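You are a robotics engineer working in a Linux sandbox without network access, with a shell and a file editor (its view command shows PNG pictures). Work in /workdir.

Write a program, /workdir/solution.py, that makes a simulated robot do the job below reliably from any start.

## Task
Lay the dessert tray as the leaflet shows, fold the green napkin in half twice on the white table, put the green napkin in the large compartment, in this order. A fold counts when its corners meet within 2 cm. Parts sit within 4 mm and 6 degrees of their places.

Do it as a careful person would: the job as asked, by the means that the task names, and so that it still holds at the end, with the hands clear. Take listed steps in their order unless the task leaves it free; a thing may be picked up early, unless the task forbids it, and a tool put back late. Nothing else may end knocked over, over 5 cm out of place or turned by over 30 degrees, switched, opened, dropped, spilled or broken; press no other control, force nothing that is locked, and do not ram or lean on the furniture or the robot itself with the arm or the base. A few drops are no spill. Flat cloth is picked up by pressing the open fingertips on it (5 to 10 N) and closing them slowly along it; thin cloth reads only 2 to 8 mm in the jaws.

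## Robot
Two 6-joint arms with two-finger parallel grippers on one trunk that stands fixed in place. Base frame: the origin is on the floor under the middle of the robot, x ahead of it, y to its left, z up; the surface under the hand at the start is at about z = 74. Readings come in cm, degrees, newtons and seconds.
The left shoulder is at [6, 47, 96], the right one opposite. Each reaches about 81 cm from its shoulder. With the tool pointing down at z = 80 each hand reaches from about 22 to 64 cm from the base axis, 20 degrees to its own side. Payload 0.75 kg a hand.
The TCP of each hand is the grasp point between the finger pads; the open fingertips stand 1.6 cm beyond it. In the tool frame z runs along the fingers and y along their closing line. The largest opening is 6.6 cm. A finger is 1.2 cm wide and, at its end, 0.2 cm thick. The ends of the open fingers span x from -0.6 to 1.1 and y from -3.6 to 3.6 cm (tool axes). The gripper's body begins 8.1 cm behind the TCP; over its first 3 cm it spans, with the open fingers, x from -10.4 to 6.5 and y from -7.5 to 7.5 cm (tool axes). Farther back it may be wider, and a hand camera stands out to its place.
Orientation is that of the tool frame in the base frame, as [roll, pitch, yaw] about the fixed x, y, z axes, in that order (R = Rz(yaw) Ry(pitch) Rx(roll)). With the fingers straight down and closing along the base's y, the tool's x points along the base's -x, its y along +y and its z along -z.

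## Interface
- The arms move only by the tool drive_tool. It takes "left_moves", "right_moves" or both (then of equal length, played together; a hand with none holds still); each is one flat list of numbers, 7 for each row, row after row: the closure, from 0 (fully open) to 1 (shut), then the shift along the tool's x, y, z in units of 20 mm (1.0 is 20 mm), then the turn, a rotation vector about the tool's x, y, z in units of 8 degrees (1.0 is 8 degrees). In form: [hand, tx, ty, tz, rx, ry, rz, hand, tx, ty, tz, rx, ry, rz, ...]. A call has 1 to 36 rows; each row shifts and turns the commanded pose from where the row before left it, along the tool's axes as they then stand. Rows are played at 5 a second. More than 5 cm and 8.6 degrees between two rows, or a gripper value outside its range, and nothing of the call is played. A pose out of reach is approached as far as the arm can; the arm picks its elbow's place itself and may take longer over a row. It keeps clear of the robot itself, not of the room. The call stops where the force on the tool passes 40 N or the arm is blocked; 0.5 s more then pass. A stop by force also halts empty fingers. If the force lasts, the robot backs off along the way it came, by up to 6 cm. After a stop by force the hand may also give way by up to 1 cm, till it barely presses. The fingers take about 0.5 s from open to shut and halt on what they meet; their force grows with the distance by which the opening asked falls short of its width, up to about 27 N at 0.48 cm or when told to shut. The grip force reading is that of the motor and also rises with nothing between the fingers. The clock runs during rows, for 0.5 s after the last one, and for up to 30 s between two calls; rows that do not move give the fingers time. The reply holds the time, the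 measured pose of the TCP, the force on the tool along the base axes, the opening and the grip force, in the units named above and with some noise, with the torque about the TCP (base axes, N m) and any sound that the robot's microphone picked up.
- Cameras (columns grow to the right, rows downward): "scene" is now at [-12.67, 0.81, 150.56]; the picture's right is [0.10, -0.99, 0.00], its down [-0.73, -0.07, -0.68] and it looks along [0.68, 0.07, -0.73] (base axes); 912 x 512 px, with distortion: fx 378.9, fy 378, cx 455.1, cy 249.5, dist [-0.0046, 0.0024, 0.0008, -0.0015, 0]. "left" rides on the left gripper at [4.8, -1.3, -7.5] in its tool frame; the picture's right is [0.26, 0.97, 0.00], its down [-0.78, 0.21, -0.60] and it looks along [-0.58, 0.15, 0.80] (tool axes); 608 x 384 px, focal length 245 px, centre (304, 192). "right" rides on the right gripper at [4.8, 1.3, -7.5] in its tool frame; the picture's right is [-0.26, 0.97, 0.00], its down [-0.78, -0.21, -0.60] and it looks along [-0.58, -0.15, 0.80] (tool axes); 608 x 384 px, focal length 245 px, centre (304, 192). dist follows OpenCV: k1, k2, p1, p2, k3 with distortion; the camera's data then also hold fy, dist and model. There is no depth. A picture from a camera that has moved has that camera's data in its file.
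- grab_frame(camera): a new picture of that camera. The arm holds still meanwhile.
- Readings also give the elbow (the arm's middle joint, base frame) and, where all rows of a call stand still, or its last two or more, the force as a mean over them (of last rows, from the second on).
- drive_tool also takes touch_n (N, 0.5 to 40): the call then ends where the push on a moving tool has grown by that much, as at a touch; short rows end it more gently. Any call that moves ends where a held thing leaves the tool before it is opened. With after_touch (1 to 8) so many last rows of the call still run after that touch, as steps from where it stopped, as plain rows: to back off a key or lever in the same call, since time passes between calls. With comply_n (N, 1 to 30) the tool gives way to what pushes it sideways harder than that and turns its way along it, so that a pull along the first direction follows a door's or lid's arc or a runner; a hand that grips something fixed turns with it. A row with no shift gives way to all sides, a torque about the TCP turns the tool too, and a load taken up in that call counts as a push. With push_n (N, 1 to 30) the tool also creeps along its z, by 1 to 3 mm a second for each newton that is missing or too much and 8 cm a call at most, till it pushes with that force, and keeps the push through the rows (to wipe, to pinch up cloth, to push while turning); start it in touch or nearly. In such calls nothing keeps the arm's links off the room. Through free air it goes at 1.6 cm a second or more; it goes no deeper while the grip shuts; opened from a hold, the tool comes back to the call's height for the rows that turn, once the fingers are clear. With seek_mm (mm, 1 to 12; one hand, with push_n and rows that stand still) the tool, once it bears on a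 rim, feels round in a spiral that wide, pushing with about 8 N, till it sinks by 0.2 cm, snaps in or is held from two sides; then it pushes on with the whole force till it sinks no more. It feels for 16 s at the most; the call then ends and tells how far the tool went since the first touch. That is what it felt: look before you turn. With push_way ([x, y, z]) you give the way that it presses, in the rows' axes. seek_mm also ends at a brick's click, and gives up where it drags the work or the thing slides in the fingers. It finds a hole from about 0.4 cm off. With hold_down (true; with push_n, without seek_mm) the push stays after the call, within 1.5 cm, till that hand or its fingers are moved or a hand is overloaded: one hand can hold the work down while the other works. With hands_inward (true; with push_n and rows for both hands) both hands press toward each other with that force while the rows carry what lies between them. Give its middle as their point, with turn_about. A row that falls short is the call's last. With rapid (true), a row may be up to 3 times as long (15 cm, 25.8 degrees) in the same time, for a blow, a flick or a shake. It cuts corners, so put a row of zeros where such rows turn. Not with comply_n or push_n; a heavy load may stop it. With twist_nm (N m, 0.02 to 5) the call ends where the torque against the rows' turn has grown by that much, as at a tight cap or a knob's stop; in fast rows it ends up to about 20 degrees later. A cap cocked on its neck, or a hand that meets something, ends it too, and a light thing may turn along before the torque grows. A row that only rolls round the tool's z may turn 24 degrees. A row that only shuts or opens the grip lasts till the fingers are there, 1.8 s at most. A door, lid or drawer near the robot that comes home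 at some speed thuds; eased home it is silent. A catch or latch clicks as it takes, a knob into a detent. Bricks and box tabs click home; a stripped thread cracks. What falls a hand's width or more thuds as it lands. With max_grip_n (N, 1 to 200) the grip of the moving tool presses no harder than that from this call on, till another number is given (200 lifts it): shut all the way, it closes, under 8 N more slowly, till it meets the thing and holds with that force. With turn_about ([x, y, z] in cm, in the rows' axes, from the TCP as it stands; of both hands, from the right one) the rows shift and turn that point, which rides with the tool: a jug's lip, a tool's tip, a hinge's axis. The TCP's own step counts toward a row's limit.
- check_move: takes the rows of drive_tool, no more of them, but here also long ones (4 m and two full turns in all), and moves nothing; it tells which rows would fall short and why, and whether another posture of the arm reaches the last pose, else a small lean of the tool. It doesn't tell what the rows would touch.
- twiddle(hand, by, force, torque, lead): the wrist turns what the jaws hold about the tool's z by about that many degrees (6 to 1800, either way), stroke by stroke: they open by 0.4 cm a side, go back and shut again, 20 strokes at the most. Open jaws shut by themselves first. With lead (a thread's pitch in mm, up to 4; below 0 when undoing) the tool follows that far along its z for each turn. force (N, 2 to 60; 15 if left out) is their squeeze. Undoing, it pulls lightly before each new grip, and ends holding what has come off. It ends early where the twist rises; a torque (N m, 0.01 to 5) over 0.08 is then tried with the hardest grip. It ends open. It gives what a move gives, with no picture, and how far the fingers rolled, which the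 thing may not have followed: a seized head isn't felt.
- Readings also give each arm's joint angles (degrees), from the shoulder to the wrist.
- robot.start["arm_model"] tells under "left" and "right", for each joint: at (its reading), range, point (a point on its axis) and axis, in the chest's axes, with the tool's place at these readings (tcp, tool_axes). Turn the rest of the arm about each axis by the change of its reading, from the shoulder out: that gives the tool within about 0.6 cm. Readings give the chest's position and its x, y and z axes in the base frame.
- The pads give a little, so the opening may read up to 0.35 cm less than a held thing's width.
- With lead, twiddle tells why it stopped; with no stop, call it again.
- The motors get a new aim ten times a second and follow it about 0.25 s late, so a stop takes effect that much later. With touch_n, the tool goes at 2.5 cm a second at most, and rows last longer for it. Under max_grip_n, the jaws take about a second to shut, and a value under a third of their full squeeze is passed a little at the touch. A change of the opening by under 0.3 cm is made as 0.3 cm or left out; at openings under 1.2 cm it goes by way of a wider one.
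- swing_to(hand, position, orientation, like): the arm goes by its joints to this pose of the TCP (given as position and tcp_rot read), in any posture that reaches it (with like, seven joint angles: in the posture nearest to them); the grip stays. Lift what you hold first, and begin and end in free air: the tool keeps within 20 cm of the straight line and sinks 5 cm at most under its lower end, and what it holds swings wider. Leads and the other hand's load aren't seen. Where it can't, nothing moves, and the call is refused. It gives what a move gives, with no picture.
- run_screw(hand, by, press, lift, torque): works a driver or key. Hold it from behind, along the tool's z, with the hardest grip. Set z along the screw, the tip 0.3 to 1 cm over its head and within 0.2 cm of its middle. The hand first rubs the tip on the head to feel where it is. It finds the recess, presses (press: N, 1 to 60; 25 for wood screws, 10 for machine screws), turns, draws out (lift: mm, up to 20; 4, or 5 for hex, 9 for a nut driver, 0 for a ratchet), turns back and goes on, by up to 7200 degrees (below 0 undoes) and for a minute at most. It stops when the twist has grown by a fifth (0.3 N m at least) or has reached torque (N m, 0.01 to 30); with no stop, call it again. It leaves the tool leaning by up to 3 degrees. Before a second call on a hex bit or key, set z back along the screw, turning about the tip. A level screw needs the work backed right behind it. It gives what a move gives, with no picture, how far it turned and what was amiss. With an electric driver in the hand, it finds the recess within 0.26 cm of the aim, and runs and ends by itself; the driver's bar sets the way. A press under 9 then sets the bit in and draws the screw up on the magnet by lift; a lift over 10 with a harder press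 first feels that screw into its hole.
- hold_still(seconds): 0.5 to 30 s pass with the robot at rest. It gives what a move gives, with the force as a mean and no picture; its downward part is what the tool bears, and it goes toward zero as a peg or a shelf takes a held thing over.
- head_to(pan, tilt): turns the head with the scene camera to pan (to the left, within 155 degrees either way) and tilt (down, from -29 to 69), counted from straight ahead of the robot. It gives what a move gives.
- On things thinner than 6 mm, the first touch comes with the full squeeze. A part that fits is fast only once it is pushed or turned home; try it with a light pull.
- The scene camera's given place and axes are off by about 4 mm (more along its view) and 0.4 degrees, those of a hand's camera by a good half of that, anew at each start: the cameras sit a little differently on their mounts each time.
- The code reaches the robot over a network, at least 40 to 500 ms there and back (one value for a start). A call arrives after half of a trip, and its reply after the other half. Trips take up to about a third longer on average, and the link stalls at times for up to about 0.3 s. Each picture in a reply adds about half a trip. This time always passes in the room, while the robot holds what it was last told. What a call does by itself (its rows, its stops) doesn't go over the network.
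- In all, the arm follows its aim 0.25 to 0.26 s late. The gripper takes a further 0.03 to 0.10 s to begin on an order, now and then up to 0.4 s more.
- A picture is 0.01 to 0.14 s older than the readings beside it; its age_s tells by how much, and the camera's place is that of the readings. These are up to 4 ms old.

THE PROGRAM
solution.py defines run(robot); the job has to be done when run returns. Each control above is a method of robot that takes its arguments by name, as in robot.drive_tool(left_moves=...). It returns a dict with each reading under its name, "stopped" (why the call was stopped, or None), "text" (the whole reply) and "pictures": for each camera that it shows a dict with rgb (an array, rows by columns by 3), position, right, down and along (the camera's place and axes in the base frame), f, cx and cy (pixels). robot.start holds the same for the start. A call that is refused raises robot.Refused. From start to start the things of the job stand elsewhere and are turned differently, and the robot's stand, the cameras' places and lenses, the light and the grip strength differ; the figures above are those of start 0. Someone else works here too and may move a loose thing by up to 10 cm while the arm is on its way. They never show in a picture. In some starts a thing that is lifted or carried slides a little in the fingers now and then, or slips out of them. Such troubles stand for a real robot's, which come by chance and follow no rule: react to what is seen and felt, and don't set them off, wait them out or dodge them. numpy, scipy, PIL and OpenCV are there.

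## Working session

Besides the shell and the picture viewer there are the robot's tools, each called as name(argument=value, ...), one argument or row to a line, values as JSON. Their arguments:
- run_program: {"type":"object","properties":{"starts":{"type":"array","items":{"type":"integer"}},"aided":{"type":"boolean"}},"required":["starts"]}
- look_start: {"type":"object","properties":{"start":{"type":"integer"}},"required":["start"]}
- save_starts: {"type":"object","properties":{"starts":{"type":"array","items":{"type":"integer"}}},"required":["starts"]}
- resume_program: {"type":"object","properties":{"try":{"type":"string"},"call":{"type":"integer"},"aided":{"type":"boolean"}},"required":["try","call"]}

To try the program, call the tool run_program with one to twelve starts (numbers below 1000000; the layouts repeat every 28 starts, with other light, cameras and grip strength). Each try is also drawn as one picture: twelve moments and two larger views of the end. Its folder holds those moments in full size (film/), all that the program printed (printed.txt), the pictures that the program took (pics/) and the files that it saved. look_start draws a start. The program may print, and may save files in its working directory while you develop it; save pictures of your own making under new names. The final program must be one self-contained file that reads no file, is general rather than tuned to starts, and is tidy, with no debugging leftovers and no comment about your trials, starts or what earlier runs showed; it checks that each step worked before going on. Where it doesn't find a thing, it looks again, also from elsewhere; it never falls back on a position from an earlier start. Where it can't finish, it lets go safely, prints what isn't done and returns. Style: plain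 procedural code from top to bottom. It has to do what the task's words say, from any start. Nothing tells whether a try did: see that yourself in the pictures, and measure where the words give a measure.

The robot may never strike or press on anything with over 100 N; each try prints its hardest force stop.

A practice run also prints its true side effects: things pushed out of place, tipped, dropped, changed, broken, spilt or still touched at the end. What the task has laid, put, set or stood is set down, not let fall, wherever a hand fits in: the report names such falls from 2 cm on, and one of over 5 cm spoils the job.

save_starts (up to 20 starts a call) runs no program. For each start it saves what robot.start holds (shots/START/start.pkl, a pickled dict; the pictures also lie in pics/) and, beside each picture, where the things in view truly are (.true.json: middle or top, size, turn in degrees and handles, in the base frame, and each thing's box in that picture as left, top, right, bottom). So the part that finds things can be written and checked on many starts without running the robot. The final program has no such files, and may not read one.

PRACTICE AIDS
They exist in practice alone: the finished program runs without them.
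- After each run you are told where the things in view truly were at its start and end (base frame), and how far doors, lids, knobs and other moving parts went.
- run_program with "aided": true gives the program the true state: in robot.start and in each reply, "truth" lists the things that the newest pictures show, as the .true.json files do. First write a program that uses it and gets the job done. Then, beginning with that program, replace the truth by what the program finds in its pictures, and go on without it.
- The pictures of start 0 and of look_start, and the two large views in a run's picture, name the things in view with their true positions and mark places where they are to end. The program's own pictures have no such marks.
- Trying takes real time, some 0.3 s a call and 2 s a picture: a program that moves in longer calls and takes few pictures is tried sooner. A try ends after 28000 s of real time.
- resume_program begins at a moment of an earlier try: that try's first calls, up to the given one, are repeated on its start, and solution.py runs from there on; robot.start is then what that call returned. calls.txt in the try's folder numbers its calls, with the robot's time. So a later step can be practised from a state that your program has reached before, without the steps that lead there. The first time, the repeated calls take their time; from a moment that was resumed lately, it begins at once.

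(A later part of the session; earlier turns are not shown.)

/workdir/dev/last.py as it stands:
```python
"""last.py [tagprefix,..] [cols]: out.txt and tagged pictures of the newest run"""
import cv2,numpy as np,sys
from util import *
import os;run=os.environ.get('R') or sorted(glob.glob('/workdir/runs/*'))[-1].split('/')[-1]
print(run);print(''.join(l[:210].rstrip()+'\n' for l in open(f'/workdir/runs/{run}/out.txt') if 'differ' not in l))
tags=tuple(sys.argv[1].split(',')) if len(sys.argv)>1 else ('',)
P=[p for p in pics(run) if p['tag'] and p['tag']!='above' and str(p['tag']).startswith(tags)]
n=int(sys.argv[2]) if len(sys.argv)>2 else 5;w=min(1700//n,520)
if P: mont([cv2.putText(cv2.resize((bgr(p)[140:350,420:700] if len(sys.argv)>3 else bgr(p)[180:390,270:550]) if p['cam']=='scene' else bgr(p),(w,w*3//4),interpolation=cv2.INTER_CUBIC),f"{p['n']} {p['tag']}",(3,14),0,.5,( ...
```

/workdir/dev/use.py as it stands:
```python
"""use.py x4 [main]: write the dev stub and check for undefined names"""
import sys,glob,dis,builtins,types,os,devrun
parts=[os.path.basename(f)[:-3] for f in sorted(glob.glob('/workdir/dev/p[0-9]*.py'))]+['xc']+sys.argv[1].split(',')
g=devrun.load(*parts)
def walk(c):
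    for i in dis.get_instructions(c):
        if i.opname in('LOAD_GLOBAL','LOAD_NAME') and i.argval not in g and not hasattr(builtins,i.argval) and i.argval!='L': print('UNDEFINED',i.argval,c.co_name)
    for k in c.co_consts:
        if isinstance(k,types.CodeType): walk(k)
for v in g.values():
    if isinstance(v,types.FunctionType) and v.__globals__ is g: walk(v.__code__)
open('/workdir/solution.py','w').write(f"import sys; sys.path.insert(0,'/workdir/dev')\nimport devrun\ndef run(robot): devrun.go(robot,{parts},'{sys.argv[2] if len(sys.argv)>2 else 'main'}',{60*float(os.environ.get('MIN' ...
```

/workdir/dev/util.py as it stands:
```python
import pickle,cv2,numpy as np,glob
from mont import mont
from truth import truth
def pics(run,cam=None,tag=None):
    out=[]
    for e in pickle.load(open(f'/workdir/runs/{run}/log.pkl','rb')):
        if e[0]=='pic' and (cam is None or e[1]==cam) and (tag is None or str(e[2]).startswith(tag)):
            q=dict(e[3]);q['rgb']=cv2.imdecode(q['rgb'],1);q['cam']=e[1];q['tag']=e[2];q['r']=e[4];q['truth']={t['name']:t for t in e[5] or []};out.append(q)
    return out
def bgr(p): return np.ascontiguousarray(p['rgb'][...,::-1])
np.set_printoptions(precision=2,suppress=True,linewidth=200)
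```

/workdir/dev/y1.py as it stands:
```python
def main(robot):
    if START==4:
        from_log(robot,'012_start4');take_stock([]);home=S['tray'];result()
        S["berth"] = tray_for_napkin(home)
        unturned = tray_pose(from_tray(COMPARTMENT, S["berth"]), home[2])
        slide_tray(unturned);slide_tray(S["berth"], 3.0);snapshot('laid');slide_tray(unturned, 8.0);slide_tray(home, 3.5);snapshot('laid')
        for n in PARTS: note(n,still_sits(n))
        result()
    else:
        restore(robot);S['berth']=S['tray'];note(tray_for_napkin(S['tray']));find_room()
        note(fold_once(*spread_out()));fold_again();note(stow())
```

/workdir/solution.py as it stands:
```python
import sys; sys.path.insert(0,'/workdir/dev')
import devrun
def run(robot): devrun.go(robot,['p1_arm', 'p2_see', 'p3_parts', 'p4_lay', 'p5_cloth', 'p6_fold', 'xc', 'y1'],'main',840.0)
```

resume_program(
  try="030_start0",
  call=89,
  aided=true,
)

```text
start 0: the program ran to its end; ended at 441 s after 68 calls; force stops 0; side effects: none; picture: runs/051_start0/film.png
truly, at the start (base frame, cm): dessert tray middle [49.9, -26.4, 75.0], turned -95.0 degrees; mousse glass middle [43.3, 8.3, 77.2], turned 62.0 degrees; cherry middle [34.7, 3.6, 75.0], turned -52.0 degrees; cream jug middle [46.9, -6.0, 76.5], turned -125.0 degrees; jug lid middle [55.7, -5.9, 75.3], turned -72.0 degrees; macaron middle [55.5, 1.4, 75.0], turned -144.0 degrees; small spoon middle [28.4, 12.0, 74.5], turned 133.0 degrees; green napkin middle [46.1, 29.7, 76.3], its own corners [[51.5, 28.7, 74.1], [48.9, 20.3, 74.1], [41.5, 24.0, 74.1], [47.7, 41.0, 74.1]], 21% lying open; white table top [52.5, 10.0, 74.0], turned -90.0 degrees; large compartment top [57.1, -27.1, 74.5], turned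 -95.0 degrees; dessert tray leaflet middle [71.9, 15.4, 87.3], turned -86.0 degrees
truly, at the end (base frame, cm): dessert tray middle [49.9, -26.4, 75.0], turned -95.0 degrees; mousse glass middle [60.5, 80.9, 77.2], turned 132.0 degrees; cherry middle [47.5, 82.1, 75.0], turned 45.0 degrees; cream jug middle [41.4, -26.3, 77.5], turned -143.0 degrees; jug lid middle [36.8, -16.5, 75.9], turned -68.0 degrees; macaron middle [42.3, 82.2, 75.0], turned -58.0 degrees; small spoon middle [36.8, 79.2, 74.5], turned -120.0 degrees; green napkin middle [58.4, -26.4, 75.1], its own corners [[67.4, -19.7, 74.7], [67.6, -19.8, 74.7], [67.6, -19.9, 74.8], [66.8, -21.7, 75.3]], 25% lying open; white table top [52.5, 10.0, 74.0], turned -90.0 degrees; large compartment top [57.1, -27.1, 74.5], turned -95.0 degrees
truly, parts that move: light switch rocker turns from -7 (shut) to 7 (open) degrees: 7 at the start, 7 to 7 on the way, 7 at the end
```

```bash
cd /workdir/dev && ls && wc -l p[0-9]*.py xc.py y1.py use.py && python last.py pin,str,sq,gat,tow,sto 4 | tail -80
```

```text
__pycache__
a.png
b.png
bak
c.png
cal
cal.pkl
cal6.pkl
cal7.pkl
ck
cl.py
cv.py
devrun.py
e.py
fit0.py
fit1.py
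fit2.py
fit3.py
fit4.py
fit5.py
fit6.py
fr.py
last.py
lay28.py
lg.py
lg2.py
lib0.py
m0.png
m1.png
m2.png
m3.png
mock.py
mont.py
off.py
old5a.txt
old5b.txt
p1_arm.py
p2_see.py
p3_parts.py
p4_lay.py
p5_cloth.py
p6_fold.py
pv.py
rep.py
res.sh
sr.py
sv.py
sv2.py
t1.py
t10.py
t11.py
t12.py
t13.py
t14.py
t15.py
t16.py
t17.py
t18.py
t19.py
t2.py
t20.py
t21.py
t22.py
t23.py
t24.py
t25.py
t26.py
t3.py
t4.py
t5.py
t6.py
t7.py
t8.py
t9.py
top.py
tr.py
truth.py
use.py
util.py
v.py
x1.py
x10.py
x11.py
x12.py
x13.py
x14.py
x15.py
x16.py
x17.py
x2.py
x3.py
x4.py
x5.py
x6.py
x7.py
x8.py
x9.py
xc.py
y1.py
zj.py
zm.py
   267 p1_arm.py
   263 p2_see.py
   338 p3_parts.py
   607 p4_lay.py
   334 p5_cloth.py
   284 p6_fold.py
    57 xc.py
    11 y1.py
    12 use.py
  2173 total
051_start0
0 [ 45.73 -28.37 -95.  ]
1 STATE 278.6 [] 0.79 [([32.0, -12.0], 93), ([56.0, -8.0], 149), ([57.0, 22.0], 68), ([28.0, 19.0], 98)]
1 FLAT [43.29  4.73] [29.78 32.37] 4.24 0.9
1 STRIPE 31.85 0.0 94.24 [ 6.1   6.6  11.89 12.35]
7 press left lean 0 f 5.9 [ 0.12 -0.01 -0.01]
7 press right lean 0 f 7.8 [ 0.2  -0.2  -0.21]
16 STATE 318.6 [] 0.8 [([26.0, -5.0], 96), ([53.0, -7.0], 93), ([53.0, 25.0], 92), ([24.0, 24.0], 95)]
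16 FLAT [38.62 10.15] [30.12 33.03] -0.74 0.88
16 STRIPE 32.1 0.25 89.26 [9.11 8.23 8.5  8.35]
16 FOLD [37.02 10.05] 29.12 89.4 55.26 -5.75 [True, True]
26 press left lean -8 f 7.2 [ 0.06  0.27 -0.05]
26 press right lean 8 f 9.7 [ 0.24 -0.14 -0.26]
  STOP 27 main>fold_once>set_jaws>drive stopped in row 5 (right hand): the held thing left the tool; the commanded pose is now the measured one
29 EVEN left [ 6.48 -6.25] excess -0.37 w 0.21
31 EVEN right [ 6.24 -6.16] excess 0.18 w 0.21
37 ## strip t 357.6 open 0.49 R [0.9 0.1 0. ] L [0.  0.5 0.2] [0 1 3 2]
38 STRIP [14.75 14.25 13.75] [7.5 7.8 7.4 7.2 7.8 7.9 7.9 7.5 7.8 7.6 8.2 7.5 7.6 7.4 7.5]
38 True
46 ## square t 380.1 open 0.27 gap 2.79 K [50.  -4.2 74.3] [[-0.6, -0.7, -0.2], [0.0, -0.8, -0.2], [-0.1, -0.3, -0.1], [0.7, 1.8, 0.4]] real 416
50 SQUARE [41.88  3.88] [17.25 16.75] 0.0 0.9
50 TRAY [ 49.9 -26.4 -95. ] goal [ 49.9 -26.4 -95. ]
54 press right lean -20 f 5.1 [-0.23  0.06 -0.21]
57 GATHER 4.6 w 0.27 left lying 0.06
57 TOW [51.36  3.39] [ 57.73 -19.56] 300.61
61 ## towed t 427.6 open 0.23 gap 2.29 K [ 67.4 -20.3  74.9] [[0.1, 0.6, -0.2], [0.2, 0.5, -0.2], [0.2, 0.3, -0.1], [-0.5, -1.5, 0.5]] real 612
68 ## stowed t 436.9 open 0.25 gap 2.17 K [ 67.4 -20.3  74.9] [[0.1, 0.6, -0.2], [0.2, 0.5, -0.2], [0.2, 0.4, -0.1], [-0.5, -1.4, 0.4]] real 646
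68 INSIDE [-9.59 -7.75] [8.11 9.11]
68 SQUARE [ 57.8  -26.35] [16.55 17.96] -3.81 0.86
68 SQUARE [ 57.8  -26.35] [16.55 17.96] -3.81 0.86
68 True
real 646
```

```bash
cd /workdir/dev && cat p6_fold.py && cat y1.py && cat xc.py && cat use.py
```

```text
# ---------------------------------------------------------------- folding the napkin

SPAN = 30.0                                     # between the hands that hold the first fold
OVERLAP = {"left": 0.6, "right": -0.1}          # of the upper half; the second fold draws it back by as much
# How the first fold is laid down: share of the way still to go, height, roll of the hands.
LAYING = [(1, 17, 8), (0.96, 15, 12), (0.8, 13.9, 20), (0.59, 13.1, 28), (0.43, 11.8, 36), (0.26, 9, 40), (0.09, 5, 40),
          (0, 1.5, 40)]
# How the left end is swung over: slant of the hinge, angle round it, distance from the middle, roll of the hand.
SWING = [(45, 45, 15, 25), (42, 90, 15, 0), (32, 120, 15, 0), (22, 135, 15, 0), (12, 147, 15, 0), (4, 160, 15, 15),
         (0, 172, 15.2, 30), (-0.5, 180, 15.3, 35)]


def ridge_poses(hand, stops):
    """The poses with which a hand takes its end of a ridge through stops (middle, way, length, roll), or None."""
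    poses, former, inward = [], None, -90 * SIDE[hand]
    for middle, along, span, wish in stops:
        options = []
        for lean, roll in itertools.product(range(-16, 49, 8), range(-50, 51, 10) if poses else [0]):
            F = rot_z(along - 90) @ rot_y(-roll)
            R = F @ tool_axes(inward, lean)
            p = middle + SIDE[hand] * span / 2 * F[:, 1] - R @ TIPS + 0.47 * abs(np.sin(np.radians(lean))) * UP
            spare, body = ease(hand, p, R), p + HAND_BODY @ R.T
            if spare > 0 and (body[:, 2] > on_map(S["relief"], body) + 0.5).all():
                cost = (lean / 40) ** 2 + ((roll - wish) / 25) ** 2 + 4 * np.exp(-spare / 8)
                options.append((cost + (((lean - former) / 20) ** 2 if poses else 0), lean, (p, R)))
        if not options:
            return None
        _, former, pose = min(options, key=lambda option: option[0])
        poses.append(pose)
    return poses


def stripe_offset(pic, place, along, reach):
    """How far beyond that place, seen from the robot, a stripe runs across; NaN if there is no cloth."""
    line = (stripe(pic, green_map(pic), place, along, reach) - place) @ rot_z(along - 90)[:2, :2]
    offsets = line[abs(line[:, 1]) < 1.0, 0]
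    return np.median(offsets) if len(offsets) else np.nan


def sweep_jaws(hand, opening, shift, count):
    """Work the jaws while the hand shifts by half as much, so that one finger stays in place."""
    step, closure = shift / count @ tcp(hand)[1] / 2, 1 - opening / OPENING
    rows = [np.r_[c, step, 0, 0, 0] for c in np.linspace(S["closure"][hand], closure, count + 1)[1:]]
    S["closure"][hand] = closure
    drive({hand: rows + [[closure, 0, 0, 0, 0, 0, 0]] * 3})


def even_out(hand, along):
    """Gather more cloth into the pinch till the stripes on both sides of the fingers are equally far from them."""
    out, (p, R) = rot_z(along - 90)[:, 0], tcp(hand)
    p = at(p, TABLE - (R @ TIPS)[2] + 0.47 * abs(R[2, 0]))
    for allowed in (0.7, 0.8, 0.9, 1.0, 1.1):
        move({hand: [(p + 0.5 * UP, R)]}, rest=1)
        L.tag='pinched'
        pic, tips = look(hand), fingertips(hand)
        L.tag=''
        both = [stripe_offset(pic, (tips + 5 * side * out)[:2], along, 3.25) for side in (1, -1)]
        excess = sum(both) - OVERLAP[hand]
        note("EVEN", hand, np.array(both) + [5, -5], "excess", excess, "w", width(hand))
        if not holds_cloth(hand) or not allowed < abs(excess) < 5:
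            break
        shift = np.sign(excess) * (abs(excess) + 0.2) / 2 * out
        sweep_jaws(hand, 2 * norm(shift), shift, 2)
        move({hand: [(p + shift - 0.55 * UP, R)]}, step=0.5, rest=1)
        sweep_jaws(hand, 0, -shift, 4)
    return holds_cloth(hand) and abs(excess) <= allowed


def fold_once(cloth, line):
    """Lift the napkin by its middle stripe till the halves hang together, and lay them down on their side.

    Both hands keep hold of the fold, which ends nearest to the robot. Tells whether that went well.
    """
    spots = {hand: line[abs(norm(line - line[end]) - 1.5).argmin()] for hand, end in (("left", -1), ("right", 0))}
    middle, chord = (spots["left"] + spots["right"]) / 2, spots["left"] - spots["right"]
    along, end = heading(chord), np.array([max(35, S["edge"] + 5), max(12, S["lane"] + SPAN / 2)])
    stops = [(at(middle, TABLE), along, norm(chord), 0),
             (at(0.8 * middle + 0.2 * (end + [19, 0]), TABLE + 13), 0.8 * along + 18, SPAN, 0)]
    stops += [(at(end + [share * min(23, S["far"] - end[0]), 0], TABLE + z), 90, SPAN, roll) for share, z, roll in LAYING]
    poses = {hand: ridge_poses(hand, stops) for hand in SIDE}
    note("FOLD", middle, norm(chord), along, S["far"], S["lane"], [bool(p) for p in poses.values()])
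    pics = all(poses.values()) and hover({hand: poses[hand][0] for hand in SIDE}, cloth)
    offsets = {hand: stripe_offset(pics[hand], spots[hand], along, 2.5) if pics else np.nan for hand in SIDE}
    if np.isnan(sum(offsets.values())):
        return False
    press_on({hand: (poses[hand][0][0] + (offsets[hand] - OVERLAP[hand] / 2) * rot_z(along - 90)[:, 0], poses[hand][0][1])
              for hand in SIDE}, PRESS + 0.15, exact=True)
    set_jaws(SIDE, 0, 6)
    if not all([even_out(hand, along) for hand in SIDE]):
        return False
    lift(SIDE, 1.5)
    for leg, rest in ((slice(1, 3), 5), (slice(3, None), 1)):
        if holds_cloth(*SIDE):
            move({hand: poses[hand][leg] for hand in SIDE}, step=1.5, rest=rest)
    snapshot('strip', 'left', 'right', 'scene')
    return holds_cloth(*SIDE) and strip_is_even()


def strip_is_even():
    """Tells whether the open edges of the folded napkin lie straight, a quarter's length beyond the top stripe."""
    pic, cloth = find_napkin()
    middle = (fingertips("left") + fingertips("right"))[:2] / 2
    line = stripe(pic, cloth, middle + [6, 0], 90, 3.0) - middle
    line = line[abs(line[:, 1]) < 11]
    if len(line) < 100:
        return False
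    ys = np.linspace(-14.5, 14.5, 15)
    ends = np.array([CELL * np.flatnonzero(on_map(cloth, middle + [0, y] + np.outer(np.arange(90), [CELL, 0]))).max(initial=0)
                     for y in ys])
    beyond = ends - np.polyval(np.polyfit(line[:, 1], line[:, 0], 1), ys)
    note("STRIP", ends[[0, 7, -1]], beyond.round(1))
    return 6.8 < beyond.min() and beyond.max() < 10.2 and abs(ends[0] - ends[-1]) < 2.0


def swing_pose(middle, slant, angle, distance, roll):
    hinge = rot_z(slant) @ rot_x(angle) @ rot_z(-slant)
    tips = at(middle, TABLE) + distance * hinge @ rot_z(80)[:, 0]
    tips[2] = max(tips[2], TABLE + 1.2)
    for lag in range(0, 90, 5):                 # the wrist cannot roll quite as far as the cloth turns
        R = rot_y(-roll) @ tool_axes(heading(-hinge[:, 1]) + lag, 10 * (slant < 44), bearing("left", tips))
        if -120 < inverse("left", tips - R @ TIPS, R)[5] < 163:
            break
    return tips - R @ TIPS, R


def slip_off(hand, away):
    """Open the hand a little and draw it back off the fold."""
    set_jaws([hand], 2.0, 2)
    p, R = tcp(hand)
    move({hand: [(p - 5 * R[:, 2] - [1, 0, 0], R), (p - 6 * R[:, 2] + away, R)]}, step=2.0)


def fold_again():
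    """Let go of the folded napkin's right end and swing its left end over onto it."""
    middle = (fingertips("left") + fingertips("right"))[:2] / 2 - [2.2, 0]
    slip_off("right", [0, -22, 12])
    move({"left": [swing_pose(middle, *stop) for stop in SWING]}, step=1.5)
    slip_off("left", [0, 0, 8])
    snapshot('square', 'left', 'scene')


def is_folded(cloth):
    _, sides, _, fullness = square_of(cloth)
    note("SQUARE", *square_of(cloth))
    return 14.5 < sides.min() and sides.max() < 18.8 and fullness > 0.85


# ---------------------------------------------------------------- putting the napkin on the tray

TRAILING = 13.0                                 # drawn by its edge, the napkin pivots this far behind the fingers


def gather(cloth, bite):
    """Pin the folded napkin with one finger and push its near edge up against it with the other.

    Tells whether all the layers are held: none is left lying under the lifted fingers.
    """
    middle, sides, yaw, _ = square_of(cloth)
    inward, aside = rot_z(yaw).T[:2]
    pin = at(middle, TABLE) + (bite - sides[0] / 2) * inward
    cost, (p, R) = hand_pose("right", pin - OPENING / 2 * inward, yaw - 90, True, OPENING)
    if cost >= 1000 or not hover({"right": (p, R)}, cloth, OPENING):
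        return False
    press_on({"right": (p, R)}, 2 * PRESS)
    sweep_jaws("right", 0, OPENING / 2 * inward, 12)
    p = p + OPENING / 2 * inward
    move({"right": [(p + 4.5 * UP + 0.5 * inward, R)]}, step=1.2, rest=2)
    L.tag='gathered'
    pic = look("right")
    L.tag=''
    under = np.array([pin - out * inward + side * aside for out in np.linspace(1, 3, 9) for side in np.linspace(-2, 4, 13)])
    left_lying = np.mean(sample(pic["green"] * (pic["fingers"] == 0), project(pic, under + 0.5 * UP)) > 0.12)
    note("GATHER", bite, "w", width("right"), "left lying", left_lying)
    if holds_cloth("right") and left_lying < 0.25:
        return True
    move({"right": [(p + 1.3 * UP - 0.5 * inward, R)]}, step=1.2)
    sweep_jaws("right", OPENING, -OPENING / 2 * inward, 4)
    return False


def tow(yaw):
    """Draw the gathered napkin round and into the large compartment, with its front lifted over the rim."""
    pivot = fingertips("right")[:2] + TRAILING * rot_z(yaw)[:2, 0]
    entry = rot_z(270 + np.clip(wrap(S["tray"][2], 90), -8, 10))[:2, 0]
    start, end = pivot - [0, 2.3], from_tray(COMPARTMENT)[:2] - 7.5 * entry
    bend, length = end - 0.4 * norm(end - start) * entry, norm(end - start)
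    first = heading(bend - start) % 360
    stops = [(pivot + t * (start - pivot), 180 + yaw + t * (first - 180 - yaw), 1.0) for t in np.linspace(0, 1, 8)]
    for t in np.r_[np.linspace(0, 1 - 5 / length, int(length / 2))[1:], 1 - 1 / length, 1]:
        a, b = start + t * (bend - start), bend + t * (end - bend)
        stops.append((a + t * (b - a), heading(b - a), np.interp((1 - t) * length, (0, 1, 5, 19, 23), (3, 6, 9, 9, 1))))
    note("TOW", pivot, end, first)
    guide([{"right": (at(place + (TRAILING - 0.55 * max(0, z - 2)) * rot_z(ahead)[:2, 0], TABLE + z), ahead + 90)}
           for place, ahead, z in stops], 1.2)
    snapshot('towed', 'right', 'scene')
    set_jaws(["right"], 4.0, 3)
    lift(["right"], 6)


def nudge(cloth, place, shift):
    """Press on the folded napkin in the compartment and slide it as a whole."""
    plans = [hand_pose("right", at(place, TABLE + TRAY_FLOOR + 0.3), S["tray"][2] + turn, True, OPENING) for turn in TURNS[::6]]
    cost, (p, R) = min(plans, key=lambda plan: plan[0])
    if cost < 1000 and hover({"right": (p, R)}, cloth):
        move({"right": [(p + UP, R), (p - 0.2 * UP, R), (p - 0.2 * UP + shift, R), (p + 3 * UP + shift, R)]}, step=0.6)


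def stow():
    """Bring the folded napkin into the large compartment; tells whether it lies there, still folded."""
    for bite in 3 * (4.6, 4.2, 5.0, 3.9, 5.3):
        take_stock([])
        _, cloth = find_napkin()
        if not on_tray(at(MAP_XY[cloth].mean(0), 0)):
            if not is_folded(cloth):
                return False
            slide_tray(S["berth"], 3.0)
            if gather(cloth, bite):
                tow(square_of(cloth)[2])
            continue
        _, cloth = find_napkin(TABLE + TRAY_FLOOR + 0.4)
        snapshot('stowed')
        points = in_tray(np.c_[MAP_XY[cloth], np.zeros(cloth.sum())])[:, :2] - COMPARTMENT[:2]
        note("INSIDE", points.min(0), points.max(0))
        if not is_folded(cloth) or abs(points).max() < 10.6:
            return is_folded(cloth)
        off = rot_z(S["tray"][2]) @ at((points.min(0) + points.max(0)) / 2, 0)
        nudge(cloth, from_tray(COMPARTMENT) + off - 3 * unit(off), -off)
    return False


def do_napkin():
    find_room()
    for _ in range(8):
        if fold_once(*spread_out()):
            fold_again()
            if stow():
                return
        else:
            let_go(*SIDE)
    raise Unfinished("the napkin does not lie neatly folded in the large compartment")


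# ---------------------------------------------------------------- the job

def do_job():
    survey()
    home, names = S["tray"], list(PARTS)
    slide_tray(tray_for_laying())
    for k, name in enumerate(names):
        lay(name, names[k:])
    set_jaws(SIDE, OPENING, max_grip_n=200)
    take_stock([])
    snapshot('laid')
    S["berth"] = tray_for_napkin(home)
    unturned = tray_pose(from_tray(COMPARTMENT, S["berth"]), home[2])
    slide_tray(unturned)
    slide_tray(S["berth"], 3.0)
    do_napkin()
    slide_tray(unturned, 8.0)
    slide_tray(home, 3.5)
    for k, name in enumerate(names):
        if not still_sits(name):
            lay(name, names[k:])
    park(*SIDE)


def give_up():
    """Set down whatever the hands hold, and take them clear."""
    for hand in SIDE:
        if S["closure"][hand] == 1:
            p, R = tcp(hand)
            move({hand: [(at(p, TABLE + TIP + 0.5), R)]}, step=0.4, touch_n=8)
            set_jaws([hand], min(width(hand) + 1.5, OPENING))
            lift([hand], 8)
    park(*SIDE)


def run(robot):
    begin(robot)
    try:
        do_job()
    except (Unfinished, robot.Refused) as trouble:
        print("Not done:", trouble)
        give_up()
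def main(robot):
    if START==4:
        from_log(robot,'012_start4');take_stock([]);home=S['tray'];result()
        S["berth"] = tray_for_napkin(home)
        unturned = tray_pose(from_tray(COMPARTMENT, S["berth"]), home[2])
        slide_tray(unturned);slide_tray(S["berth"], 3.0);snapshot('laid');slide_tray(unturned, 8.0);slide_tray(home, 3.5);snapshot('laid')
        for n in PARTS: note(n,still_sits(n))
        result()
    else:
        restore(robot);S['berth']=S['tray'];note(tray_for_napkin(S['tray']));find_room()
        note(fold_once(*spread_out()));fold_again();note(stow())
import pickle,glob,os,time
START=int(os.getcwd().split('start')[-1].split('_')[0]) if 'start' in os.getcwd() else 0
def restore(robot):
    f=f"/workdir/dev/ck/{START}_{robot.start['t']:.1f}.pkl"
    if os.path.exists(f): st=pickle.load(open(f,'rb'))
    else:
        fs=glob.glob(f"/workdir/dev/ck/{START}_*.pkl");f=min(fs,key=lambda f:abs(float(f.split('_')[-1][:-4])-robot.start['t']));print('nearest',f,robot.start['t']);st=pickle.load(open(f,'rb'))
    S.update(st);S.update(robot=robot,reply=robot.start)
def ck(tag):
    if "/tmp/" in os.getcwd(): return
    r=S['robot'].hold_still(seconds=0.5);S['reply']=r
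    pickle.dump({a:b for a,b in S.items() if a not in('robot','reply')},open(f"/workdir/dev/ck/{START}_{r['t']:.1f}.pkl",'wb'));note('CHECKPOINT',tag,r['t'])
def snapshot(tag,*cams):
    L.tag=tag
    for c in cams or ['scene']: S['robot'].grab_frame(camera=c)
    L.tag=''
    if NAPKIN not in L.truth: return
    t=L.truth[NAPKIN];C=np.array(t['own_corners']);D=norm(C[:,None]-C)
    if tag=='laid': result()
    elif tag=='strip':
        o=C[:,1].argsort();note('##',tag,'t',S['reply']['t'],'open',t['lies_open'],'R',(C[o[1]]-C[o[0]]).round(1),'L',(C[o[3]]-C[o[2]]).round(1),o)
    else: note('##',tag,'t',S['reply']['t'],'open',t['lies_open'],'gap',D.max(),'K',C.mean(0).round(1),(C-C.mean(0)).round(1).tolist(),'real',round(time.time()-L.t0))
    return C
def result():
    T=L.truth;t=T[TRAY];o=[]
    for n in PARTS:
        m=PARTS[n]['on'] if PARTS[n]['on']!=TRAY else n;e=(np.array(T[n]['centre'])-t['centre'])[:2]@rot_z(t['yaw'])[:2,:2]-PARTS[m]['place'][:2]
        o+=[n[-3:],'%.0f,%.0f'%tuple(e*10),*(['y%d'%wrap(T[n]['yaw']-t['yaw'])] if n in(JUG,SPOON) else []),*(['TILT',T[n]['tilt']] if T[n]['tilt'] else [])]
    note('## parts t',S['reply']['t'],*o)
def from_log(robot,run):
    log=pickle.load(open(f'/workdir/runs/{run}/log.pkl','rb'));t=robot.start['t']
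    e=min((e for e in log if e[0]=='pic'),key=lambda e:abs(e[4]['t']-t));print('from log',e[3]['n'],e[4]['t'],t)
    S.update(pickle.loads(e[3]['S']));S.update(robot=robot,reply=robot.start if 'left_position' in robot.start else e[4]);S.setdefault('twist',{})
def quick_start(robot):
    begin(robot);S.update(pickle.load(open(f'/workdir/dev/cal/{START}.pkl','rb')))
    overview();T=L.truth;S['tray']=np.r_[T[TRAY]['centre'][:2],T[TRAY]['yaw']]
    for k,n in list(enumerate([GLASS,JUG,LID,CHERRY,MACARON,SPOON]))*2:
        if k==0 and S['reply']['t']>8: overview()
        t=T[n];part=PARTS[n]
        if t["centre"][1]<(-20 if k<2 else -14) or t["centre"][1]>60 or on_tray(np.array(t["centre"])): continue
        pose=standing(at(t['centre'],TABLE),t['yaw']);o=[]
        for hand in SIDE:
            for lean in(0,20,40,55,-20,-40):
                for turn in ((0,180) if n==SPOON else range(0,360,20)):
                    p,R=grasp_pose(n,pose,lean,turn);e=ease(hand,p,R);o.append((abs(lean)/20+4*np.exp(-e/10)+1000*(e<0),hand,p,R))
        c,hand,p,R=min(o,key=lambda c:c[0])
        park(*[h for h in SIDE if h!=hand])
        g=from_tray([(-7,0.5,-7,7.4,7.4,0)[k],(-8.5,-8.5,-15,-15,-8.5,-15)[k],0.8]) if hand=='right' else np.array([62-5*k,82,74.3])
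        g=g+(p[2]-TABLE)*UP;Q=rot_z(bearing(hand,g)-bearing(hand,p))@R
        S['closure'][hand]=0.0
        move({hand:[(at(tcp(hand)[0],max(88,tcp(hand)[0][2])),tcp(hand)[1])]+[within_reach(hand,at(q,max(88,q[2])),Z) for q,Z in way(hand,p-7*R[:,2],R)]+[(p,R)]},step=4.5)
        grip(hand,20)
        move({hand:[within_reach(hand,at(p,88),R),within_reach(hand,at(g,88),Q),within_reach(hand,g,Q)]},step=4.5)
        set_jaws([hand],OPENING)
        if hand=='left': t['centre'][1]=80
    set_jaws(list(SIDE),OPENING,max_grip_n=200)
    note('cleared',S['reply']['t'],time.time()-L.t0)
"""use.py x4 [main]: write the dev stub and check for undefined names"""
import sys,glob,dis,builtins,types,os,devrun
parts=[os.path.basename(f)[:-3] for f in sorted(glob.glob('/workdir/dev/p[0-9]*.py'))]+['xc']+sys.argv[1].split(',')
g=devrun.load(*parts)
def walk(c):
    for i in dis.get_instructions(c):
        if i.opname in('LOAD_GLOBAL','LOAD_NAME') and i.argval not in g and not hasattr(builtins,i.argval) and i.argval!='L': print('UNDEFINED',i.argval,c.co_name)
    for k in c.co_consts:
        if isinstance(k,types.CodeType): walk(k)
for v in g.values():
    if isinstance(v,types.FunctionType) and v.__globals__ is g: walk(v.__code__)
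open('/workdir/solution.py','w').write(f"import sys; sys.path.insert(0,'/workdir/dev')\nimport devrun\ndef run(robot): devrun.go(robot,{parts},'{sys.argv[2] if len(sys.argv)>2 else 'main'}',{60*float(os.environ.get('MIN',8))})\n");print('ok',parts)
```

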